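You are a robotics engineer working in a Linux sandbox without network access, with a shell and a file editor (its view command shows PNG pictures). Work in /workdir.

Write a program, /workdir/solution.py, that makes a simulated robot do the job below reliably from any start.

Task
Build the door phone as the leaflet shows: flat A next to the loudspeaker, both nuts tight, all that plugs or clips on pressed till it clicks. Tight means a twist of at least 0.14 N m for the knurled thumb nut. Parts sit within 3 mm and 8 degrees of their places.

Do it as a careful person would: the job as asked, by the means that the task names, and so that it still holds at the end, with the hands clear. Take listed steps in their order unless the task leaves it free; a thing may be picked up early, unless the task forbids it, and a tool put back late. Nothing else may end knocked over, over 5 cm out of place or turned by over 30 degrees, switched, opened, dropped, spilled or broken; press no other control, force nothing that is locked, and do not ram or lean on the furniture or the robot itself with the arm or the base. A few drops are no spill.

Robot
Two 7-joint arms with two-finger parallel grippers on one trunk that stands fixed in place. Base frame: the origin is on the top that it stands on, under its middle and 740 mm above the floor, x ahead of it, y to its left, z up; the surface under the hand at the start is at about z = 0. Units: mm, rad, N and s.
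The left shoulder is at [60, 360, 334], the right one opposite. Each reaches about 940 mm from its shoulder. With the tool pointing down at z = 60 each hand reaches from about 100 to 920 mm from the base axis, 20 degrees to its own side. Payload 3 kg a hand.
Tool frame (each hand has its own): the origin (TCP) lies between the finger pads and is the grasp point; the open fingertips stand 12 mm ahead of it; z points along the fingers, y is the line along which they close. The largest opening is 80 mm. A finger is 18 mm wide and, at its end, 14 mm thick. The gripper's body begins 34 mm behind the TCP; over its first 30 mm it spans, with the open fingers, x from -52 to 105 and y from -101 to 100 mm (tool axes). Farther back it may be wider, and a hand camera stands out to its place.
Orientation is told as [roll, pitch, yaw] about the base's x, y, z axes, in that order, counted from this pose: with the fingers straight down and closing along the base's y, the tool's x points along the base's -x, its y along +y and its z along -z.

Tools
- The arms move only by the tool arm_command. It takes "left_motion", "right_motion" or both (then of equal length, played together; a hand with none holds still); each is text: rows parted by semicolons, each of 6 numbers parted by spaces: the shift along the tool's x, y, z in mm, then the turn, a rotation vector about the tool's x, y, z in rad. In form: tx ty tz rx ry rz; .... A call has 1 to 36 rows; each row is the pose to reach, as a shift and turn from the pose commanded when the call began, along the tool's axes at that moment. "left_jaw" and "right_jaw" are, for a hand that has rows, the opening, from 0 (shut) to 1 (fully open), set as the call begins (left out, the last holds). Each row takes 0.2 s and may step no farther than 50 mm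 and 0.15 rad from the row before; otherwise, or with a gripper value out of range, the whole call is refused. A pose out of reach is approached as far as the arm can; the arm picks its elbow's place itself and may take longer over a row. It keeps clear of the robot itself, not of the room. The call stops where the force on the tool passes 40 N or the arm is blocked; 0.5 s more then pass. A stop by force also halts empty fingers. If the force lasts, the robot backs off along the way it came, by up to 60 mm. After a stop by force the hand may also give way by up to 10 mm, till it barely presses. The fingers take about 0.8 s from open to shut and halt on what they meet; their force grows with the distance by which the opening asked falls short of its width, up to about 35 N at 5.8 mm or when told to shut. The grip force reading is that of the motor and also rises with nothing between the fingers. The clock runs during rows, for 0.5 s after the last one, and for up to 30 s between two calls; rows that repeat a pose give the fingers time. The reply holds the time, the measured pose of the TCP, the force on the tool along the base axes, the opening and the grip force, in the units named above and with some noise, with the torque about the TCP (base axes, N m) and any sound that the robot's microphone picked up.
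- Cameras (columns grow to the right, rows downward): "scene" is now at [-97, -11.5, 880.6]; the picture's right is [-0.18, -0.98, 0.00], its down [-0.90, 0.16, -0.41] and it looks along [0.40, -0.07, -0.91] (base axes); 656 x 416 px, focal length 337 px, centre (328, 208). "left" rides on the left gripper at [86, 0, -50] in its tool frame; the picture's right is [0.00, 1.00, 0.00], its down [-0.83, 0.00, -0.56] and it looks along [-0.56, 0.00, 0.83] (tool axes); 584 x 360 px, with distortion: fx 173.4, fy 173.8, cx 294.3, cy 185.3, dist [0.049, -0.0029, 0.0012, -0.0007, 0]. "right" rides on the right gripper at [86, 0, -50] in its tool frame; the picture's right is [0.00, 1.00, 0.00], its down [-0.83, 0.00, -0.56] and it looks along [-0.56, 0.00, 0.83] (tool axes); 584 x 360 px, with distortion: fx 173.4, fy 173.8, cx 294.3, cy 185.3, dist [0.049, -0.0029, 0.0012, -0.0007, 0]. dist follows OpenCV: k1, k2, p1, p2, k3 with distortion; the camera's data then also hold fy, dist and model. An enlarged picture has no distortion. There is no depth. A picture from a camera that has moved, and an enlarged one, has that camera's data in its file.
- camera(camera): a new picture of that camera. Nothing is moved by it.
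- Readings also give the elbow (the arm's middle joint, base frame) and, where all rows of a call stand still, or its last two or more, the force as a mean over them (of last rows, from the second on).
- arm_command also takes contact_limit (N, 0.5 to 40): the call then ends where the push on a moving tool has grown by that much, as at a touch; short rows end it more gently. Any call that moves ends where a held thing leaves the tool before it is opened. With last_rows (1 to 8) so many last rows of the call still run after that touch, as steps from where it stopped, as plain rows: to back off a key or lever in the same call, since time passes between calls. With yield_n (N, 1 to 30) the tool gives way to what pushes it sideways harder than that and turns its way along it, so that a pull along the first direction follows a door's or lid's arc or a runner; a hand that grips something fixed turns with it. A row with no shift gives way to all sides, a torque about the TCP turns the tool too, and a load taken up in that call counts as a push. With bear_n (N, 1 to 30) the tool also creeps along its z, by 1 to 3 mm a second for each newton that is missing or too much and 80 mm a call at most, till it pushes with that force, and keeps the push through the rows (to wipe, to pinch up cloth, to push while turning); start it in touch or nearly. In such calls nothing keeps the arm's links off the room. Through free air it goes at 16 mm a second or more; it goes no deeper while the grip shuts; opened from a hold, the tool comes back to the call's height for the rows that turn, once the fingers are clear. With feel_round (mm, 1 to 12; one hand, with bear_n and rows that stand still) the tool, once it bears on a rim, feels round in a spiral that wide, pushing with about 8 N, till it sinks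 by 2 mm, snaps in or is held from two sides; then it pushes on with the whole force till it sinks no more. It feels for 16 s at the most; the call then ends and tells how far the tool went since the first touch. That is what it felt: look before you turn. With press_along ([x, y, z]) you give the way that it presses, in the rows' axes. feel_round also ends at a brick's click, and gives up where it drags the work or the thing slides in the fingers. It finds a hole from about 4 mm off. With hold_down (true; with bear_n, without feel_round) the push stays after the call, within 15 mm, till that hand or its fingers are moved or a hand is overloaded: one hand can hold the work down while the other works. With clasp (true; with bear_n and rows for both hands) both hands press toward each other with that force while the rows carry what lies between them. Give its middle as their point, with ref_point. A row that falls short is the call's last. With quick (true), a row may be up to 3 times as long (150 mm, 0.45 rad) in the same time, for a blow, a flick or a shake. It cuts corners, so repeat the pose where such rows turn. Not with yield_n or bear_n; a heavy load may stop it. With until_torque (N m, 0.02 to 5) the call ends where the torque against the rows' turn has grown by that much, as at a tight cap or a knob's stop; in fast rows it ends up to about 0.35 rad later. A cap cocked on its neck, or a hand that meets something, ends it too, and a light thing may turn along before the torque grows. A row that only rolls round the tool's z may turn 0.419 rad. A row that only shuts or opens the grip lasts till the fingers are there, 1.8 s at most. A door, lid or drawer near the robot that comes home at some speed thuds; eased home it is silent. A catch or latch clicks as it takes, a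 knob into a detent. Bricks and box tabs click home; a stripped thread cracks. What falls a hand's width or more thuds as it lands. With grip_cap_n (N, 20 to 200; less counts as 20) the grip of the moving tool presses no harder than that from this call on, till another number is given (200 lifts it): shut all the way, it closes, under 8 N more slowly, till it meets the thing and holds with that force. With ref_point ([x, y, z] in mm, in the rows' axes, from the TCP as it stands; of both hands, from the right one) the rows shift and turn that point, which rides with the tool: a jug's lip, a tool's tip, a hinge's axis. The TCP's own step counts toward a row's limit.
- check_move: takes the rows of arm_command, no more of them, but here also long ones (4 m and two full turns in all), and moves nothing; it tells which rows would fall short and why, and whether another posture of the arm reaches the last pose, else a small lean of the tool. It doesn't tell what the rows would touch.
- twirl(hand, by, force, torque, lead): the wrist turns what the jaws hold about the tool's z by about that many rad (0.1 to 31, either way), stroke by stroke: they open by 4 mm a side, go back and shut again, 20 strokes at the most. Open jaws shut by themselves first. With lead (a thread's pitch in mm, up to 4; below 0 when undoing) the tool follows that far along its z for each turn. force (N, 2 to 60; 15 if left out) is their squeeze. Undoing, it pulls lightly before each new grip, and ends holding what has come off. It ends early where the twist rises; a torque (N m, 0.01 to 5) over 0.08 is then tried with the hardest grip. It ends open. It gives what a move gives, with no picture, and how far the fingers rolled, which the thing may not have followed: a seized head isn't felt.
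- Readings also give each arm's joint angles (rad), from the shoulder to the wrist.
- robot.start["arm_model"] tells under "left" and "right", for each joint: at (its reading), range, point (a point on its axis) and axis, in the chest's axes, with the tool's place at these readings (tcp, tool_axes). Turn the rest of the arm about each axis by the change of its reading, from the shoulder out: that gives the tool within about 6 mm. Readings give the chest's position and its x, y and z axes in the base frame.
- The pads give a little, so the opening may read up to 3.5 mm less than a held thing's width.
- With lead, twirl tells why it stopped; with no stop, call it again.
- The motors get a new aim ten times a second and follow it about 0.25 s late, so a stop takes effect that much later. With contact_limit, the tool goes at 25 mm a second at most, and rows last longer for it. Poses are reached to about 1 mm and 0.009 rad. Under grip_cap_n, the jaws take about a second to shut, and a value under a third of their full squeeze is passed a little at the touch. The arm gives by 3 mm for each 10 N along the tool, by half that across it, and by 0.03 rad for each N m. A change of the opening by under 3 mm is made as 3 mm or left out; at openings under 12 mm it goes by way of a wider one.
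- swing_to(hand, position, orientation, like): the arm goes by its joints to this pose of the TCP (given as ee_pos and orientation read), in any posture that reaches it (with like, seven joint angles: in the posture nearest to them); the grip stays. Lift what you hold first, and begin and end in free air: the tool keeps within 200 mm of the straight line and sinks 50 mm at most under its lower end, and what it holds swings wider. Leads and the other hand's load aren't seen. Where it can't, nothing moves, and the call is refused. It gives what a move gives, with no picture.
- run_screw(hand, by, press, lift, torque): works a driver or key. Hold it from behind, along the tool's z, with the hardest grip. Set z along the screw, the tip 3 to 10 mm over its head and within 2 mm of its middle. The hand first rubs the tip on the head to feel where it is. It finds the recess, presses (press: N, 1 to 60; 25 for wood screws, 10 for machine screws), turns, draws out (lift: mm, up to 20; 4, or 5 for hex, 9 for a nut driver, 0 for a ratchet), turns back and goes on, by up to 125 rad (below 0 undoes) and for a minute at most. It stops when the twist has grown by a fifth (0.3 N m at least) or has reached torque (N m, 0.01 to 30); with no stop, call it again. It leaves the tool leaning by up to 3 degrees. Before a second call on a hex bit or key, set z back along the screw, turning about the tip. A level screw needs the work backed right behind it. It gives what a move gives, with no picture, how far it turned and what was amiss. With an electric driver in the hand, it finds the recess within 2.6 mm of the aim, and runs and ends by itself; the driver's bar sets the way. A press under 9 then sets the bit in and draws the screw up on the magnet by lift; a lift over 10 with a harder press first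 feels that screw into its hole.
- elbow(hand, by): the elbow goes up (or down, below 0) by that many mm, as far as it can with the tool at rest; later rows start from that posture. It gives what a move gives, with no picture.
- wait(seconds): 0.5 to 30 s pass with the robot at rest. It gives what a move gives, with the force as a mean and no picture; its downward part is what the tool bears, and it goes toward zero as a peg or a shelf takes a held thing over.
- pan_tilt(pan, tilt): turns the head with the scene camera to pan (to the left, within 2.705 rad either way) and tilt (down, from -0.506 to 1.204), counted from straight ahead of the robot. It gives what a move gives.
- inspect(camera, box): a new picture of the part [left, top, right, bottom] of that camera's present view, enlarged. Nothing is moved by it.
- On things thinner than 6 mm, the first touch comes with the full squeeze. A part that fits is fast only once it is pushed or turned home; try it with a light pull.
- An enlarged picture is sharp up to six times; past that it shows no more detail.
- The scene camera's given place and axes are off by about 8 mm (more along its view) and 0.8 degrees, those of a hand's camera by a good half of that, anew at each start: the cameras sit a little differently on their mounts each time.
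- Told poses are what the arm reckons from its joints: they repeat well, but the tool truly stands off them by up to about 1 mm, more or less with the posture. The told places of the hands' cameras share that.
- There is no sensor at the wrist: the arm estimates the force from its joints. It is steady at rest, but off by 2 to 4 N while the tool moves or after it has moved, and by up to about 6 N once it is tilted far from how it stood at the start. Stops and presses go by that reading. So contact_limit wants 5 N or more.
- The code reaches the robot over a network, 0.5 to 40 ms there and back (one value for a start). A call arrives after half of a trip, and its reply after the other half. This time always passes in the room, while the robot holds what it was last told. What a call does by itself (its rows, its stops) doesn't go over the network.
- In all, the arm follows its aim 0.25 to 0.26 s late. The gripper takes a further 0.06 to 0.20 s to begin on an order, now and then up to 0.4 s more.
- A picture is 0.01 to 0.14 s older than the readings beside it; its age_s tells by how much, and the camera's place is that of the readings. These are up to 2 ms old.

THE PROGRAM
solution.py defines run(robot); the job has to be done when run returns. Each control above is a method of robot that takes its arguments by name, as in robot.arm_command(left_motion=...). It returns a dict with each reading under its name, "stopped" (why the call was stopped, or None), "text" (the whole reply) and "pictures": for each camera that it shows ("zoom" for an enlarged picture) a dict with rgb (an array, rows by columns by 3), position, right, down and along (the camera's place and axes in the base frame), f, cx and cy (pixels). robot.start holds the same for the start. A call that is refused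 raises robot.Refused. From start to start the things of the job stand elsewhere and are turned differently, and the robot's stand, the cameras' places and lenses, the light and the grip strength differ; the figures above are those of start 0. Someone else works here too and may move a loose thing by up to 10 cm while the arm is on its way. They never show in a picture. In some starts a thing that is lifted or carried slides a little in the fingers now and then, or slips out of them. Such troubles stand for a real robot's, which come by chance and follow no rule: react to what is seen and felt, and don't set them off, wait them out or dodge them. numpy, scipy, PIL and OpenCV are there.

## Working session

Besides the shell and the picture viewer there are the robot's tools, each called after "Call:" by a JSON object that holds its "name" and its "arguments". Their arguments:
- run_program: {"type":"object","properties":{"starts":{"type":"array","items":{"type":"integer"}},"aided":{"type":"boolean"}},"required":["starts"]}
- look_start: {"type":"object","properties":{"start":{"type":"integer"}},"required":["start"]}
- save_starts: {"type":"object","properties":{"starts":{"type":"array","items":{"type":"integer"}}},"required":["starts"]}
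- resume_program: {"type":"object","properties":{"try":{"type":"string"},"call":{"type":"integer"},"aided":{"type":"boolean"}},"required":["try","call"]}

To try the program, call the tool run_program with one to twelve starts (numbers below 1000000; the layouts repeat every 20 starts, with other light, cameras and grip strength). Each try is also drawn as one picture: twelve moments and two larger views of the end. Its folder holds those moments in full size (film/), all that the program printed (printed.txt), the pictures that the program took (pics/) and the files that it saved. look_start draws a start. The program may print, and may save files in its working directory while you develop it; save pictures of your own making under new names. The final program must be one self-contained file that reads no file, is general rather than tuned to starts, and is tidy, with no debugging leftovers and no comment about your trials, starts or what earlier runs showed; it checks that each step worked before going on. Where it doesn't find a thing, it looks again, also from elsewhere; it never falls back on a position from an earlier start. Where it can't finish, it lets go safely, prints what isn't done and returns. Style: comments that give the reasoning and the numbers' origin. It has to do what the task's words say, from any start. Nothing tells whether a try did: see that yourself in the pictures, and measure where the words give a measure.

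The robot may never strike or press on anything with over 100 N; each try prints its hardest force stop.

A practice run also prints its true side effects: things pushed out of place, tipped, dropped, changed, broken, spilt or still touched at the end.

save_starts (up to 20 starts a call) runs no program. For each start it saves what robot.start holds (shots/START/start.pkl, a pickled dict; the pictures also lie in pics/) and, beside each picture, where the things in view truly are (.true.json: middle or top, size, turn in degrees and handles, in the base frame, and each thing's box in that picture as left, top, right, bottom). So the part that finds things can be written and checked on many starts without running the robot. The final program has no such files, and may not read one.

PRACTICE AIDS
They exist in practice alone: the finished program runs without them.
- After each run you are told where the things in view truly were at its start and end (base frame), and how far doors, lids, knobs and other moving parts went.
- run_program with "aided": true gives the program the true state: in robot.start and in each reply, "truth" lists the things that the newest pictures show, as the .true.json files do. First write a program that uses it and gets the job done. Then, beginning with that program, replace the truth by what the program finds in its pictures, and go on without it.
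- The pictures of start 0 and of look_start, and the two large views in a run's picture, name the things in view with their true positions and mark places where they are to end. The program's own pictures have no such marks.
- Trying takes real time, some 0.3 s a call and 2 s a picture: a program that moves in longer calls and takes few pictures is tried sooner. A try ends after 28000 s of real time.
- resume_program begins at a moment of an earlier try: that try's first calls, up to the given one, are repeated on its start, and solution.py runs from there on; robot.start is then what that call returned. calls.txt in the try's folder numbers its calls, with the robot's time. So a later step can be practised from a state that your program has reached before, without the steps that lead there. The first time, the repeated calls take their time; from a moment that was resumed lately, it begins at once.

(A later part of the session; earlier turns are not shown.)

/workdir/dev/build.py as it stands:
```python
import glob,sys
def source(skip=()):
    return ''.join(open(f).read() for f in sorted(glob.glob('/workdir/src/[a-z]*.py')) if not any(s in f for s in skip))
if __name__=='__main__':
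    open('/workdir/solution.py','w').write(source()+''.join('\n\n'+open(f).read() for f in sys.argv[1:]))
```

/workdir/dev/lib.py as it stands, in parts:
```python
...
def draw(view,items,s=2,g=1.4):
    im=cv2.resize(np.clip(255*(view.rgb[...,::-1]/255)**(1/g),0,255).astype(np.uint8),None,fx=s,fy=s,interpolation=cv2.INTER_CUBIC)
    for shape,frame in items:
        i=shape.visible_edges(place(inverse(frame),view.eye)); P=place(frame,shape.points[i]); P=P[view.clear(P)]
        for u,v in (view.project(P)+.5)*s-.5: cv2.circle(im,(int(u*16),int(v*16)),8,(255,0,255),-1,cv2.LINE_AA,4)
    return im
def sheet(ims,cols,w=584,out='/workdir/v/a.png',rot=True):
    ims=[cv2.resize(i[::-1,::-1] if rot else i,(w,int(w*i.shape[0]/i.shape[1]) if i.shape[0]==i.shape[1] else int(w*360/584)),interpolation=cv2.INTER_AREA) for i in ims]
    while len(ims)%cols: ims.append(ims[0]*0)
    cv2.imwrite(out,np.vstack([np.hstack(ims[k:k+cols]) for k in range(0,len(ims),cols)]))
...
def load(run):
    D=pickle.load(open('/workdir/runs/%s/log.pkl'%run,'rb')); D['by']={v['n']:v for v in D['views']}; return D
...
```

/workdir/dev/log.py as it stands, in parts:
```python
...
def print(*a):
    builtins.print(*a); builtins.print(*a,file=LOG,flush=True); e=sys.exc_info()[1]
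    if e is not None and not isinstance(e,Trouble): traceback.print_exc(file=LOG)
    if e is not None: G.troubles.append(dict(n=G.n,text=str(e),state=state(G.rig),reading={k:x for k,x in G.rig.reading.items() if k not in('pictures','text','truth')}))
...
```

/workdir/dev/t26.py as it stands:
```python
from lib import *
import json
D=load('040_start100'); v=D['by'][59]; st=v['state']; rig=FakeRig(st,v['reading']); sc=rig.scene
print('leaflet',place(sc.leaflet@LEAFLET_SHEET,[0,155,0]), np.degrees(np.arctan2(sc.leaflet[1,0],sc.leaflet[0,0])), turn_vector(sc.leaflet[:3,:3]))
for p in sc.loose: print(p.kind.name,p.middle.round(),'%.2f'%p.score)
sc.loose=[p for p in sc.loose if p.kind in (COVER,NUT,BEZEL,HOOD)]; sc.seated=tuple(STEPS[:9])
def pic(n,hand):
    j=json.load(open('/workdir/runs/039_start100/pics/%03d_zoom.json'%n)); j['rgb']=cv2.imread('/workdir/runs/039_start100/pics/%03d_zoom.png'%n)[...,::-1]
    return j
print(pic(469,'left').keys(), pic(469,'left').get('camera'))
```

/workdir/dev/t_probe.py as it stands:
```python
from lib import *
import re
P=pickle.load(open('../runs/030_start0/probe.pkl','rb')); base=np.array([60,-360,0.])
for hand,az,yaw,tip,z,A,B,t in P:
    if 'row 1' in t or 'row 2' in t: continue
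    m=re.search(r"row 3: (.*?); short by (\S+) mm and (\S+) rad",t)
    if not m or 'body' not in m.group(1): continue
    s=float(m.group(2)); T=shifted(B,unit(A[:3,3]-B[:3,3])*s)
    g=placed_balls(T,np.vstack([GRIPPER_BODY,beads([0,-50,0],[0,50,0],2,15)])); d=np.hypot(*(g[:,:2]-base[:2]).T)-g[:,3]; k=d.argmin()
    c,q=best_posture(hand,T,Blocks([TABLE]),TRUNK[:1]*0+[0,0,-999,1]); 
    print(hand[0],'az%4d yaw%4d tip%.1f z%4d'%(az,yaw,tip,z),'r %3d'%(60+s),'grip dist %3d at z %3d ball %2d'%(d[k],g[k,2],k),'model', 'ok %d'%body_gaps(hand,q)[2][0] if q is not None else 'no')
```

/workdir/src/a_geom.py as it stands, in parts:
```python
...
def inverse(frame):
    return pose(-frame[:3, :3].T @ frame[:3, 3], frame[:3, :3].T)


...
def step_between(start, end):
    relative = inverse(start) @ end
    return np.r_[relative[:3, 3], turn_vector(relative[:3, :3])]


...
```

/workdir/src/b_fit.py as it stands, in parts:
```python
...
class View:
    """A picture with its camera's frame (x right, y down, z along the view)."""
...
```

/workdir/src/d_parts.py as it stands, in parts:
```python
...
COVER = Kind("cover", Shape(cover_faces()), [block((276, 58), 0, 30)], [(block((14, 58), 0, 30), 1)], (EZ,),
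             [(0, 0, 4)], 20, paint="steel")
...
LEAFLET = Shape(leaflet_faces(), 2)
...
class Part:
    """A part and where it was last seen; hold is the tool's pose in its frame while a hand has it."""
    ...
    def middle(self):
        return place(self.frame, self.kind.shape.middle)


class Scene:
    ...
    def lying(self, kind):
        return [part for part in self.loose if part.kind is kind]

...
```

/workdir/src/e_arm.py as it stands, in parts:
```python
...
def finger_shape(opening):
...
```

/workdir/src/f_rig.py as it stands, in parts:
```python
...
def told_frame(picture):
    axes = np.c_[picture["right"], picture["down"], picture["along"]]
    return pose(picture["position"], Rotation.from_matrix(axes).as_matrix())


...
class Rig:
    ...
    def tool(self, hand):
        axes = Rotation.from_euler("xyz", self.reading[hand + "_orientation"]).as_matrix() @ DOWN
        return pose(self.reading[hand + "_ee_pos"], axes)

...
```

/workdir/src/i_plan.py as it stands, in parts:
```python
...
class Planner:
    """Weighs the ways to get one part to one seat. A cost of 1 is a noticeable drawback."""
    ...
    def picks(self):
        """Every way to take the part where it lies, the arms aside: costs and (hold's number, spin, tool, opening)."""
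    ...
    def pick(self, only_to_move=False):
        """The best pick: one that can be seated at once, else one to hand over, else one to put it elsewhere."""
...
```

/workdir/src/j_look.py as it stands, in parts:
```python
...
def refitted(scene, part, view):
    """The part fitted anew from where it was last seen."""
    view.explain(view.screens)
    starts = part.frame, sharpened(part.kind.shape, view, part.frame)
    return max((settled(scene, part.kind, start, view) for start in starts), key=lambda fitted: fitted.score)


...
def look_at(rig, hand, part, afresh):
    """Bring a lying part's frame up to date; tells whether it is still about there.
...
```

```bash
cd /workdir/dev; cat >> t26.py <<'EOF'
rig.told_mounts=D['told']; rig.gains=st['gains']
cur={}
def view(hand,point,half):
    j=cur['p']; T=told_frame(j); tool=T@inverse(D['told'][hand]); w=View(j,tool@rig.corrections[hand]@inverse(tool)@T); w.rgb*=rig.gains[hand]; w.screens=[(finger_shape(cur['o']),tool)]; cur['w']=w; return w
rig.view=view
p=sc.lying(COVER)[0]; ims=[]
for n,hand,o,af in ((469,'left',17,True),(471,'left',70,False),(473,'left',67,False),(479,'left',67,True),(494,'right',0,True),(516,'left',0,True)):
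    cur.update(p=pic(n,hand),o=o); old=p.frame.copy()
    r=look_at(rig,hand,p,af); again=refitted(sc,Part(COVER,old),cur['w'])
    pl=Planner(rig,p,COVER.seats[0]); c,opts=pl.picks()
    print(n,r,'%.2f'%p.score,'refit %.2f'%again.score,p.middle.round(1),'tilt %.1f'%np.degrees(np.arccos(p.frame[2,2])),'step',step_between(old,p.frame),'options',len(opts),'pick',pl.pick() is not None)
    ims.append(draw(cur['w'],[(COVER.shape,p.frame),(LEAFLET,sc.leaflet)]))
sheet(ims,3,620)
EOF
OPENBLAS_NUM_THREADS=1 python3 t26.py | tail -6
```

```text
469 True 0.70 refit 0.70 [424.8 -69.   23.8] tilt 0.0 step [-0.01 -0.3  -0.07 -0.   -0.    0.  ] options 881 pick True
471 True 0.54 refit 0.54 [430.4 -70.   23.5] tilt 0.0 step [ 1.03  5.51 -0.31 -0.   -0.   -0.  ] options 340 pick True
473 False 0.54 refit 0.40 [430.4 -70.   23.5] tilt 0.0 step [0. 0. 0. 0. 0. 0.] options 340 pick True
479 True 0.48 refit 0.48 [436.8 -66.3  24.2] tilt 0.0 step [-3.64  6.4   0.7   0.    0.    0.  ] options 0 pick False
494 True 0.79 refit 0.48 [435.9 -46.6  23.8] tilt 0.0 step [-19.77  -0.78  -0.42  -0.     0.    -0.  ] options 0 pick False
516 True 0.73 refit 0.35 [436.5 -25.4  23.6] tilt 0.0 step [-21.14   0.57  -0.15   0.    -0.    -0.  ] options 0 pick False
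```

View /workdir/v/a.png

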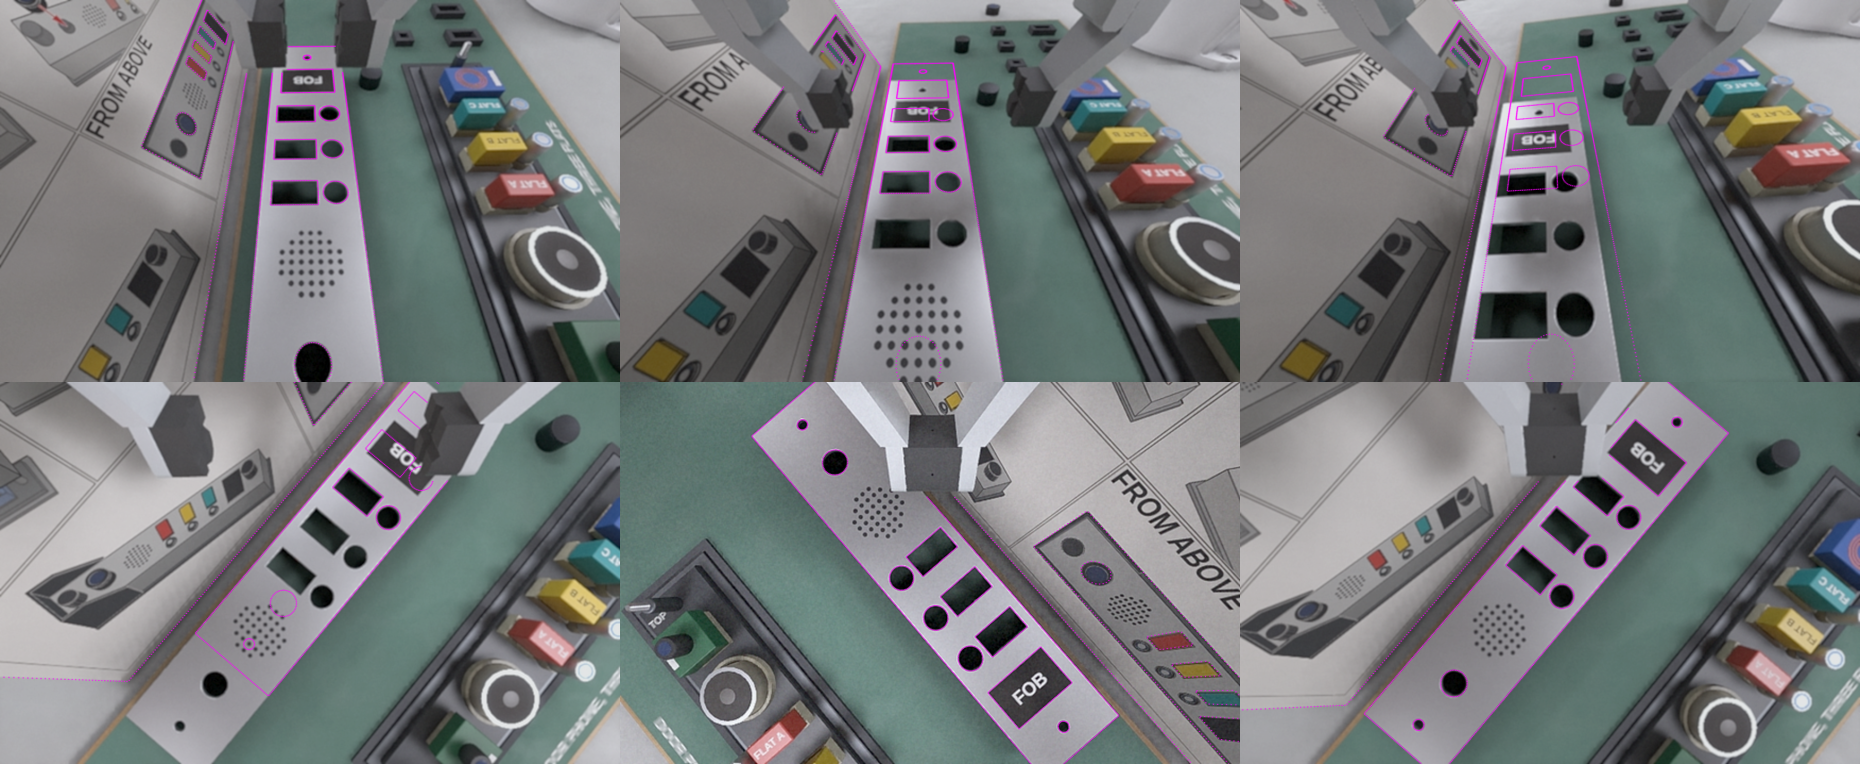

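```bash
cd /workdir/dev; OPENBLAS_NUM_THREADS=1 python3 t_probe.py | head -70; python3 - <<'EOF'
from lib import *
import json,os
for run in ('039_start107','039_start102'):
    out=[]
    for f in sorted(glob.glob('/workdir/runs/%s/pics/*_zoom.json'%run)):
        j=json.load(open(f))
        if j['f']<300 : out.append((int(f.split('/')[-1][:3]),round(j['f']),np.round(j['position']).astype(int).tolist()))
    print(run,[o for o in out if o[0]>300])
EOF
```

```text
l az   0 yaw   0 tip0.0 z  20 r 212 grip dist 103 at z  87 ball 48 model ok 0
l az   0 yaw   0 tip0.0 z  70 r 212 grip dist 103 at z 137 ball 48 model no
l az   0 yaw -45 tip0.0 z  70 r 168 grip dist  99 at z 116 ball 22 model no
l az   0 yaw -90 tip0.0 z  20 r 207 grip dist 104 at z  66 ball  0 model ok 0
l az   0 yaw -90 tip0.0 z  70 r 206 grip dist 103 at z 116 ball  0 model no
l az  45 yaw   0 tip0.0 z  20 r 214 grip dist 104 at z  87 ball 48 model no
l az  45 yaw   0 tip0.0 z  70 r 214 grip dist 104 at z 137 ball 48 model no
l az  45 yaw   0 tip0.5 z  20 r 168 grip dist 101 at z 120 ball 48 model no
l az  45 yaw -45 tip0.0 z  20 r 168 grip dist  99 at z  66 ball 22 model no
l az  45 yaw -45 tip0.0 z  70 r 168 grip dist  99 at z 116 ball 22 model no
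l az  45 yaw -45 tip0.5 z  20 r 144 grip dist 103 at z  36 ball 51 model no
l az  45 yaw -90 tip0.0 z  20 r 208 grip dist 105 at z  66 ball  0 model no
l az  45 yaw -90 tip0.0 z  70 r 208 grip dist 105 at z 116 ball  0 model no
l az  45 yaw -90 tip0.5 z  20 r 172 grip dist 102 at z 103 ball  0 model no
l az  45 yaw -90 tip0.5 z  70 r 171 grip dist 101 at z 153 ball  0 model no
r az   0 yaw   0 tip0.0 z  20 r 210 grip dist 101 at z  87 ball 48 model no
r az   0 yaw   0 tip0.5 z  20 r 165 grip dist  98 at z 120 ball 48 model no
r az   0 yaw   0 tip0.5 z  70 r 179 grip dist 112 at z 170 ball 48 model no
r az   0 yaw   0 tip0.5 z 130 r 168 grip dist 101 at z 230 ball 48 model no
r az   0 yaw  45 tip0.0 z  20 r 168 grip dist  99 at z  66 ball 32 model no
r az   0 yaw  45 tip0.5 z  20 r 141 grip dist 100 at z  36 ball 52 model no
r az   0 yaw  45 tip0.5 z  70 r 180 grip dist 137 at z 144 ball 32 model no
r az   0 yaw  45 tip0.5 z 130 r 168 grip dist 126 at z 146 ball 52 model no
r az   0 yaw  90 tip0.0 z  20 r 206 grip dist 103 at z  66 ball 10 model no
r az   0 yaw  90 tip0.5 z  20 r 169 grip dist  99 at z 103 ball 10 model no
r az   0 yaw  90 tip0.5 z  70 r 179 grip dist 109 at z 153 ball 10 model no
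r az   0 yaw  90 tip0.5 z 130 r 168 grip dist  98 at z 213 ball 10 model no
r az   0 yaw -45 tip0.0 z  20 r 173 grip dist 103 at z  66 ball 22 model no
r az   0 yaw -45 tip0.5 z  20 r 137 grip dist  96 at z  36 ball 51 model no
r az   0 yaw -45 tip0.5 z  70 r 178 grip dist 135 at z 144 ball 22 model no
r az   0 yaw -45 tip0.5 z 130 r 168 grip dist 126 at z 146 ball 51 model no
r az   0 yaw -90 tip0.0 z  20 r 203 grip dist 100 at z  66 ball  0 model no
r az   0 yaw -90 tip0.5 z  20 r 169 grip dist  99 at z 103 ball  0 model no
r az   0 yaw -90 tip0.5 z  70 r 168 grip dist  98 at z 153 ball  0 model no
r az  50 yaw   0 tip0.0 z  20 r 213 grip dist 104 at z  87 ball 48 model no
r az  50 yaw   0 tip0.5 z  20 r 166 grip dist  99 at z 120 ball 48 model no
r az  50 yaw  45 tip0.0 z  20 r 166 grip dist  97 at z  66 ball 32 model no
r az  50 yaw  45 tip0.5 z  20 r 141 grip dist 100 at z  36 ball 52 model no
r az  50 yaw  45 tip0.5 z  70 r 177 grip dist 135 at z 144 ball 32 model no
r az  50 yaw  90 tip0.0 z  20 r 209 grip dist 106 at z  66 ball 10 model no
r az  50 yaw  90 tip0.5 z  20 r 171 grip dist 101 at z 103 ball 10 model no
r az  50 yaw  90 tip0.5 z  70 r 177 grip dist 107 at z 153 ball 10 model no
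r az  50 yaw  90 tip0.5 z 130 r 167 grip dist  97 at z 213 ball 10 model no
r az  50 yaw -45 tip0.0 z  20 r 177 grip dist 107 at z  66 ball 22 model no
r az  50 yaw -45 tip0.5 z  20 r 141 grip dist 100 at z  36 ball 51 model no
r az  50 yaw -90 tip0.0 z  20 r 204 grip dist 101 at z  66 ball 22 model no
r az  50 yaw -90 tip0.5 z  20 r 171 grip dist 101 at z 103 ball  0 model no
r az -50 yaw   0 tip0.0 z  20 r 204 grip dist  95 at z  87 ball 48 model no
r az -50 yaw   0 tip0.5 z  20 r 159 grip dist  92 at z 120 ball 48 model no
r az -50 yaw   0 tip0.5 z 130 r 177 grip dist 110 at z 230 ball 48 model no
r az -50 yaw  45 tip0.0 z  20 r 164 grip dist  95 at z  66 ball 32 model no
r az -50 yaw  45 tip0.5 z  20 r 135 grip dist  94 at z  36 ball 52 model no
r az -50 yaw  45 tip0.5 z  70 r 179 grip dist 136 at z 144 ball 32 model ok 35
r az -50 yaw  45 tip0.5 z 130 r 177 grip dist 135 at z 204 ball 32 model no
r az -50 yaw  90 tip0.5 z  20 r 164 grip dist  94 at z 103 ball 10 model no
r az -50 yaw  90 tip0.5 z  70 r 179 grip dist 109 at z 153 ball 10 model ok 10
r az -50 yaw  90 tip0.5 z 130 r 174 grip dist 104 at z 213 ball 32 model no
r az -50 yaw -45 tip0.0 z  20 r 167 grip dist  98 at z  66 ball 22 model no
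r az -50 yaw -45 tip0.5 z  70 r 180 grip dist 137 at z 144 ball 22 model no
r az -50 yaw -45 tip0.5 z 130 r 170 grip dist 128 at z 146 ball 51 model no
r az -50 yaw -90 tip0.0 z  20 r 197 grip dist  94 at z  66 ball 22 model no
r az -50 yaw -90 tip0.5 z  20 r 164 grip dist  94 at z 103 ball  0 model no
r az -50 yaw -90 tip0.5 z  70 r 162 grip dist  92 at z 153 ball  0 model no
039_start107 [(547, 263, [474, -5, 189]), (549, 206, [475, -5, 138]), (556, 181, [474, -5, 150]), (559, 181, [440, -3, 148]), (560, 252, [440, -3, 148]), (565, 181, [341, -4, 125]), (575, 181, [340, -5, 138]), (580, 181, [440, -3, 150]), (581, 257, [440, -3, 150]), (585, 181, [341, -3, 128]), (597, 181, [340, -3, 139]), (602, 181, [442, 3, 155]), (603, 259, [442, 2, 155]), (607, 181, [340, 1, 134]), (617, 181, [340, 1, 145]), (622, 181, [439, 8, 160]), (623, 261, [440, 8, 160]), (627, 181, [339, 8, 139]), (637, 236, [339, 16, 153]), (769, 293, [537, 283, 163]), (773, 293, [339, 115, 170]), (777, 298, [340, 115, 148])]
039_start102 [(432, 252, [419, -2, 183]), (434, 196, [419, -2, 133]), (441, 181, [420, -1, 145]), (443, 181, [390, -34, 145]), (444, 243, [390, -34, 145]), (447, 181, [292, -34, 122]), (460, 181, [292, -29, 132]), (465, 181, [392, -36, 146]), (466, 242, [392, -36, 146]), (469, 181, [292, -35, 124]), (479, 228, [290, -37, 140])]
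```

```bash
cd /workdir/dev; python3 - <<'EOF'
from lib import *
ims=[]
for run,ns in (('039_start107',(556,559,560,565,575,585,597,607,617,627,637)),('039_start102',(441,447,460,469,479))):
  for n in ns:
    im=cv2.imread('/workdir/runs/%s/pics/%03d_zoom.png'%(run,n)); im=np.ascontiguousarray(im[::-1,::-1]); cv2.putText(im,run[-3:]+' '+str(n),(5,25),0,.9,(0,255,255),2); ims.append(im)
sheet(ims,4,470,rot=False)
EOF
for r in ../runs/0[34][780]_start*; do [ -f $r/log.txt ] && echo $r $(awk '/== seat_part cover/{f=1} f&&/inserted/{print $0; exit}' $r/log.txt | cut -c10-120) $(awk '/== seat_part cover/{f=1} f&&/felt|feel|TOUCH/{n++} f&&/inserted/{print n; exit}' $r/log.txt); done
```

```text
../runs/037_start44 inserted True [ 0.04 0.39 -0.49] miss [0.5 0.1] [ 0. -0.6] [-0.1 0.4] [0. 0.3]
../runs/037_start46 inserted True [-0.19 -0.54 -0.8 ] miss [-0.1 -0.1] [ 0.3 -0.1] [0.2 0.1] [ 0.3 -0.5]
../runs/037_start49 inserted True [ 0.31 0.08 -0.52] miss [0.7 0.4] [-0.3 0.1] [-0.1 -0.8] [ 0.2 -0.1]
../runs/037_start50 inserted True [-0.29 -0.38 -1.43] miss [0.5 0.3] [-0.4 -0.1] [0.5 0. ] [-0.6 -0.2]
../runs/037_start51 inserted True [ 0.14 0.71 -1.15] miss [ 0.3 -0.1] [-0.4 -0.6] [-0.2 0.2] [0. 0.4] 1
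../runs/037_start52 inserted True [-0.1 0.59 -0.42] miss [ 0.3 -0.1] [ 0.2 -0.2] [-0.2 -0.1] [-0.4 -0.2]
../runs/037_start53 inserted True [-0.13 0.84 -0.95] miss [-0.8 0.5] [ 0.5 -0.5] [-0.1 -0.5] [-0.4 0.4] 1
../runs/037_start54
../runs/038_start45 inserted True [-0.01 -0.48 -1.32] miss [ 0.1 -0.4] [ 0.1 -0.5] [0.4 0.5] [-0.1 -0.5] 1
../runs/038_start48 inserted True [ 0.12 -0.28 -0.98] miss [-0.2 -0.2] [0.6 0.2] [-0.4 -0.1] [ 0.1 -0.3]
../runs/038_start54 inserted True [ 0.53 0.28 -1.16] miss [-0.3 0.1] [-0.3 -0. ] [0.2 0.4] [0.4 0.1]
../runs/038_start55 inserted True [ 0.05 -0.44 -0.72] miss [ 0.3 -0.4] [-0.2 -0.5] [0.2 0.6] [-0.1 -0.3] 1
../runs/038_start56 inserted True [-0.06 -0.45 -0.46] miss [-0.1 -0.3] [-0.2 0. ] [0.1 0.1] [ 0. -0.3]
../runs/038_start57 inserted True [ 0.22 -0.21 -0.2 ] miss [-0.2 0.2] [ 0.6 -0.3] [-0.5 0.8] [ 0.2 -0.3] 1
../runs/038_start58 inserted True [-0. 0.22 -0.64] miss [0. 0.1] [ 0.1 -0.1] [-0. 0.] [-0.3 -0.1]
../runs/038_start59 inserted True [ 0.01 0.22 -0.44] miss [-0.1 0.4] [-0.8 -0.1] [ 0.7 -0.1] [0.1 0.1]
../runs/040_start100
../runs/040_start102 inserted True [ 0.32 -0.43 -0.97] miss [-0.1 0. ] [ 0. -0.6] [-0.1 0.2] [ 0.3 -0. ]
../runs/040_start103
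../runs/040_start106 inserted True [ 0.58 -0.34 -1.22] miss [ 0.4 -0.5] [0.5 0.5] [-0.9 -0.6] [ 0.5 -0.1]
../runs/040_start107
../runs/040_start108 inserted True [-0.13 0.05 -0.84] miss [ 0.3 -0.2] [-0.3 -0. ] [-0.4 0.3] [ 0.4 -0.7] 1
../runs/040_start109 inserted True [ 0.56 -0.17 -0.65] miss [-0.1 0.1] [0.1 0.3] [-0. 0.3] [0.4 0.1]
../runs/040_start110 inserted True [ 0.36 0.44 -1.09] miss [0.1 0.5] [0.7 0. ] [-1. -0.9] [0.3 0.2]
```

View /workdir/v/a.png

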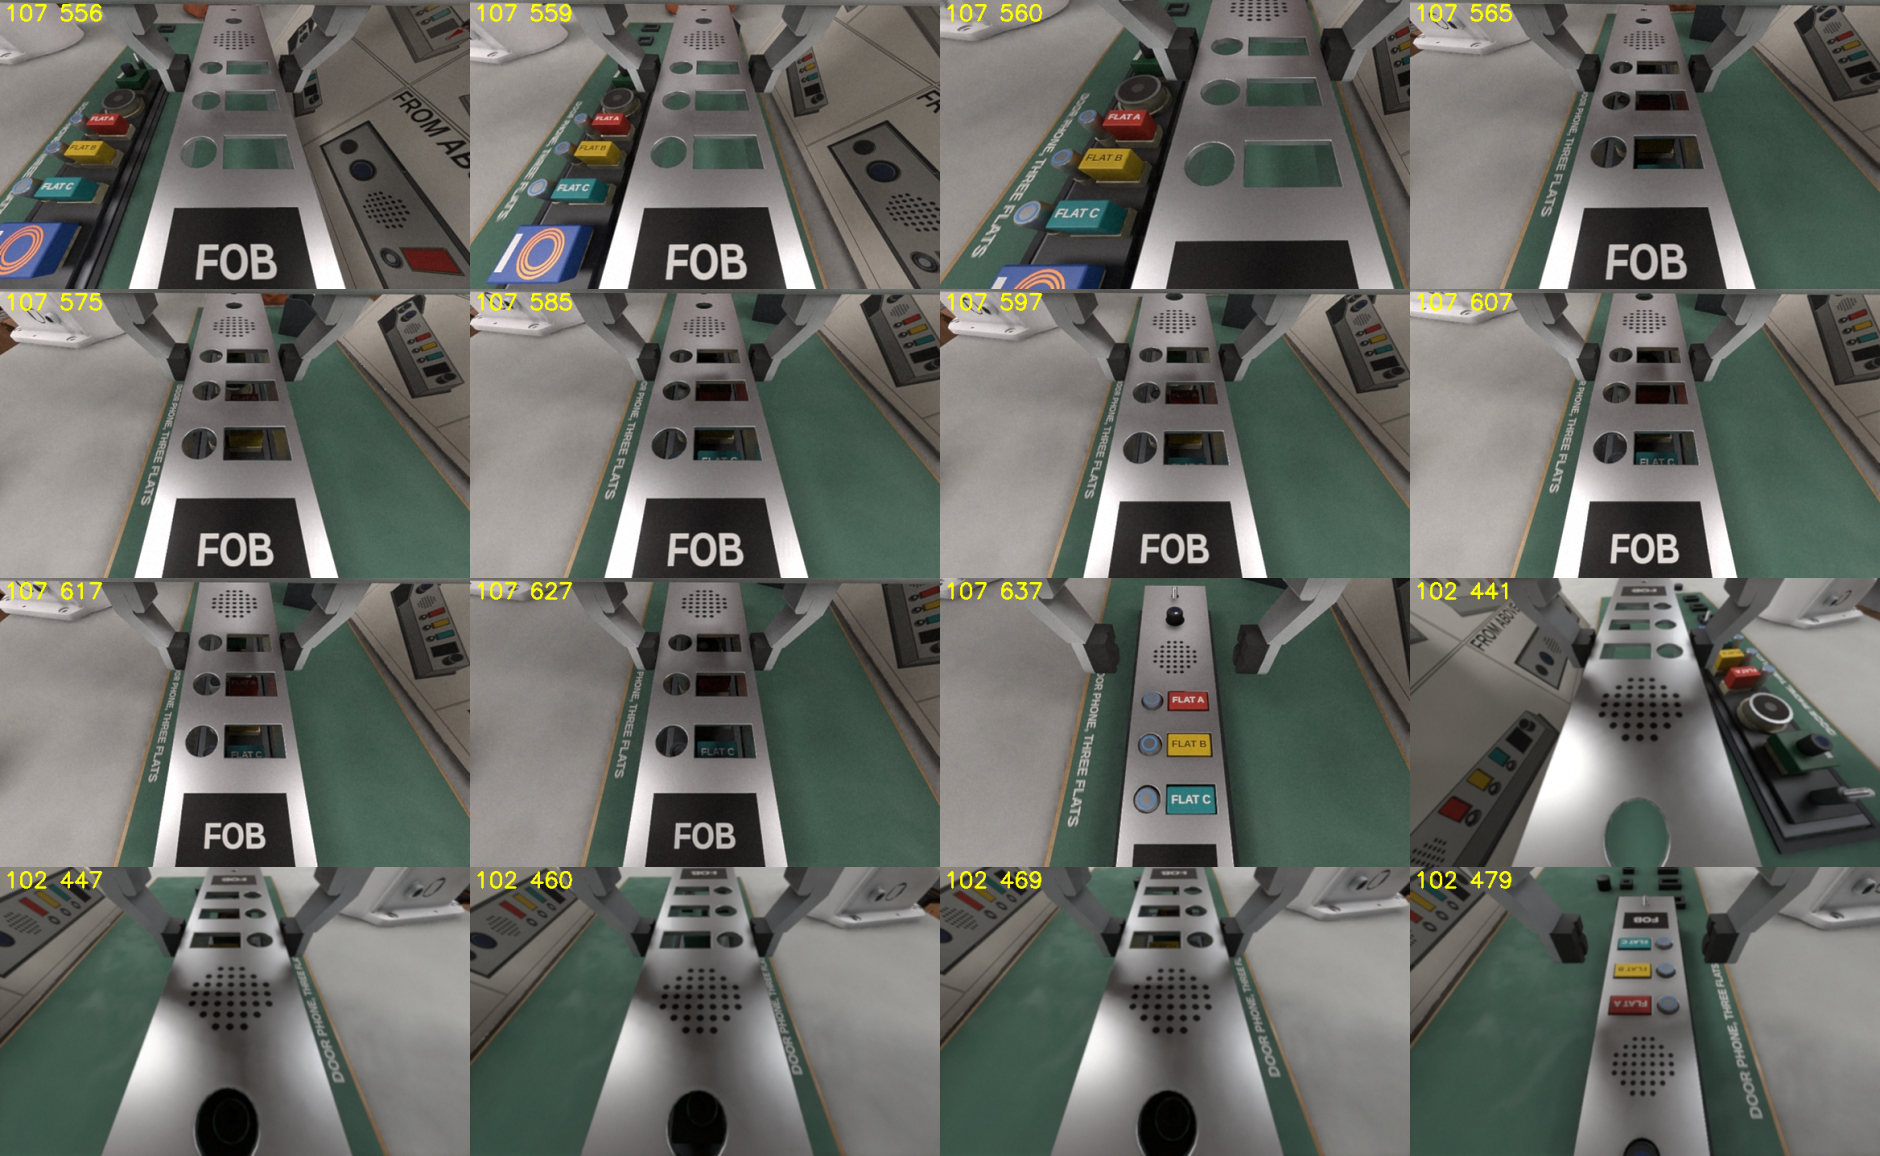

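```bash
cd /workdir && wc -l src/*.py
```

```text
   208 src/a_geom.py
   370 src/b_fit.py
   132 src/c_shapes.py
   186 src/d_parts.py
   248 src/e_arm.py
   236 src/f_rig.py
   140 src/g_setup.py
   191 src/h_find.py
   340 src/i_plan.py
   159 src/j_look.py
   317 src/k_handle.py
   132 src/l_job.py
  2659 total
```

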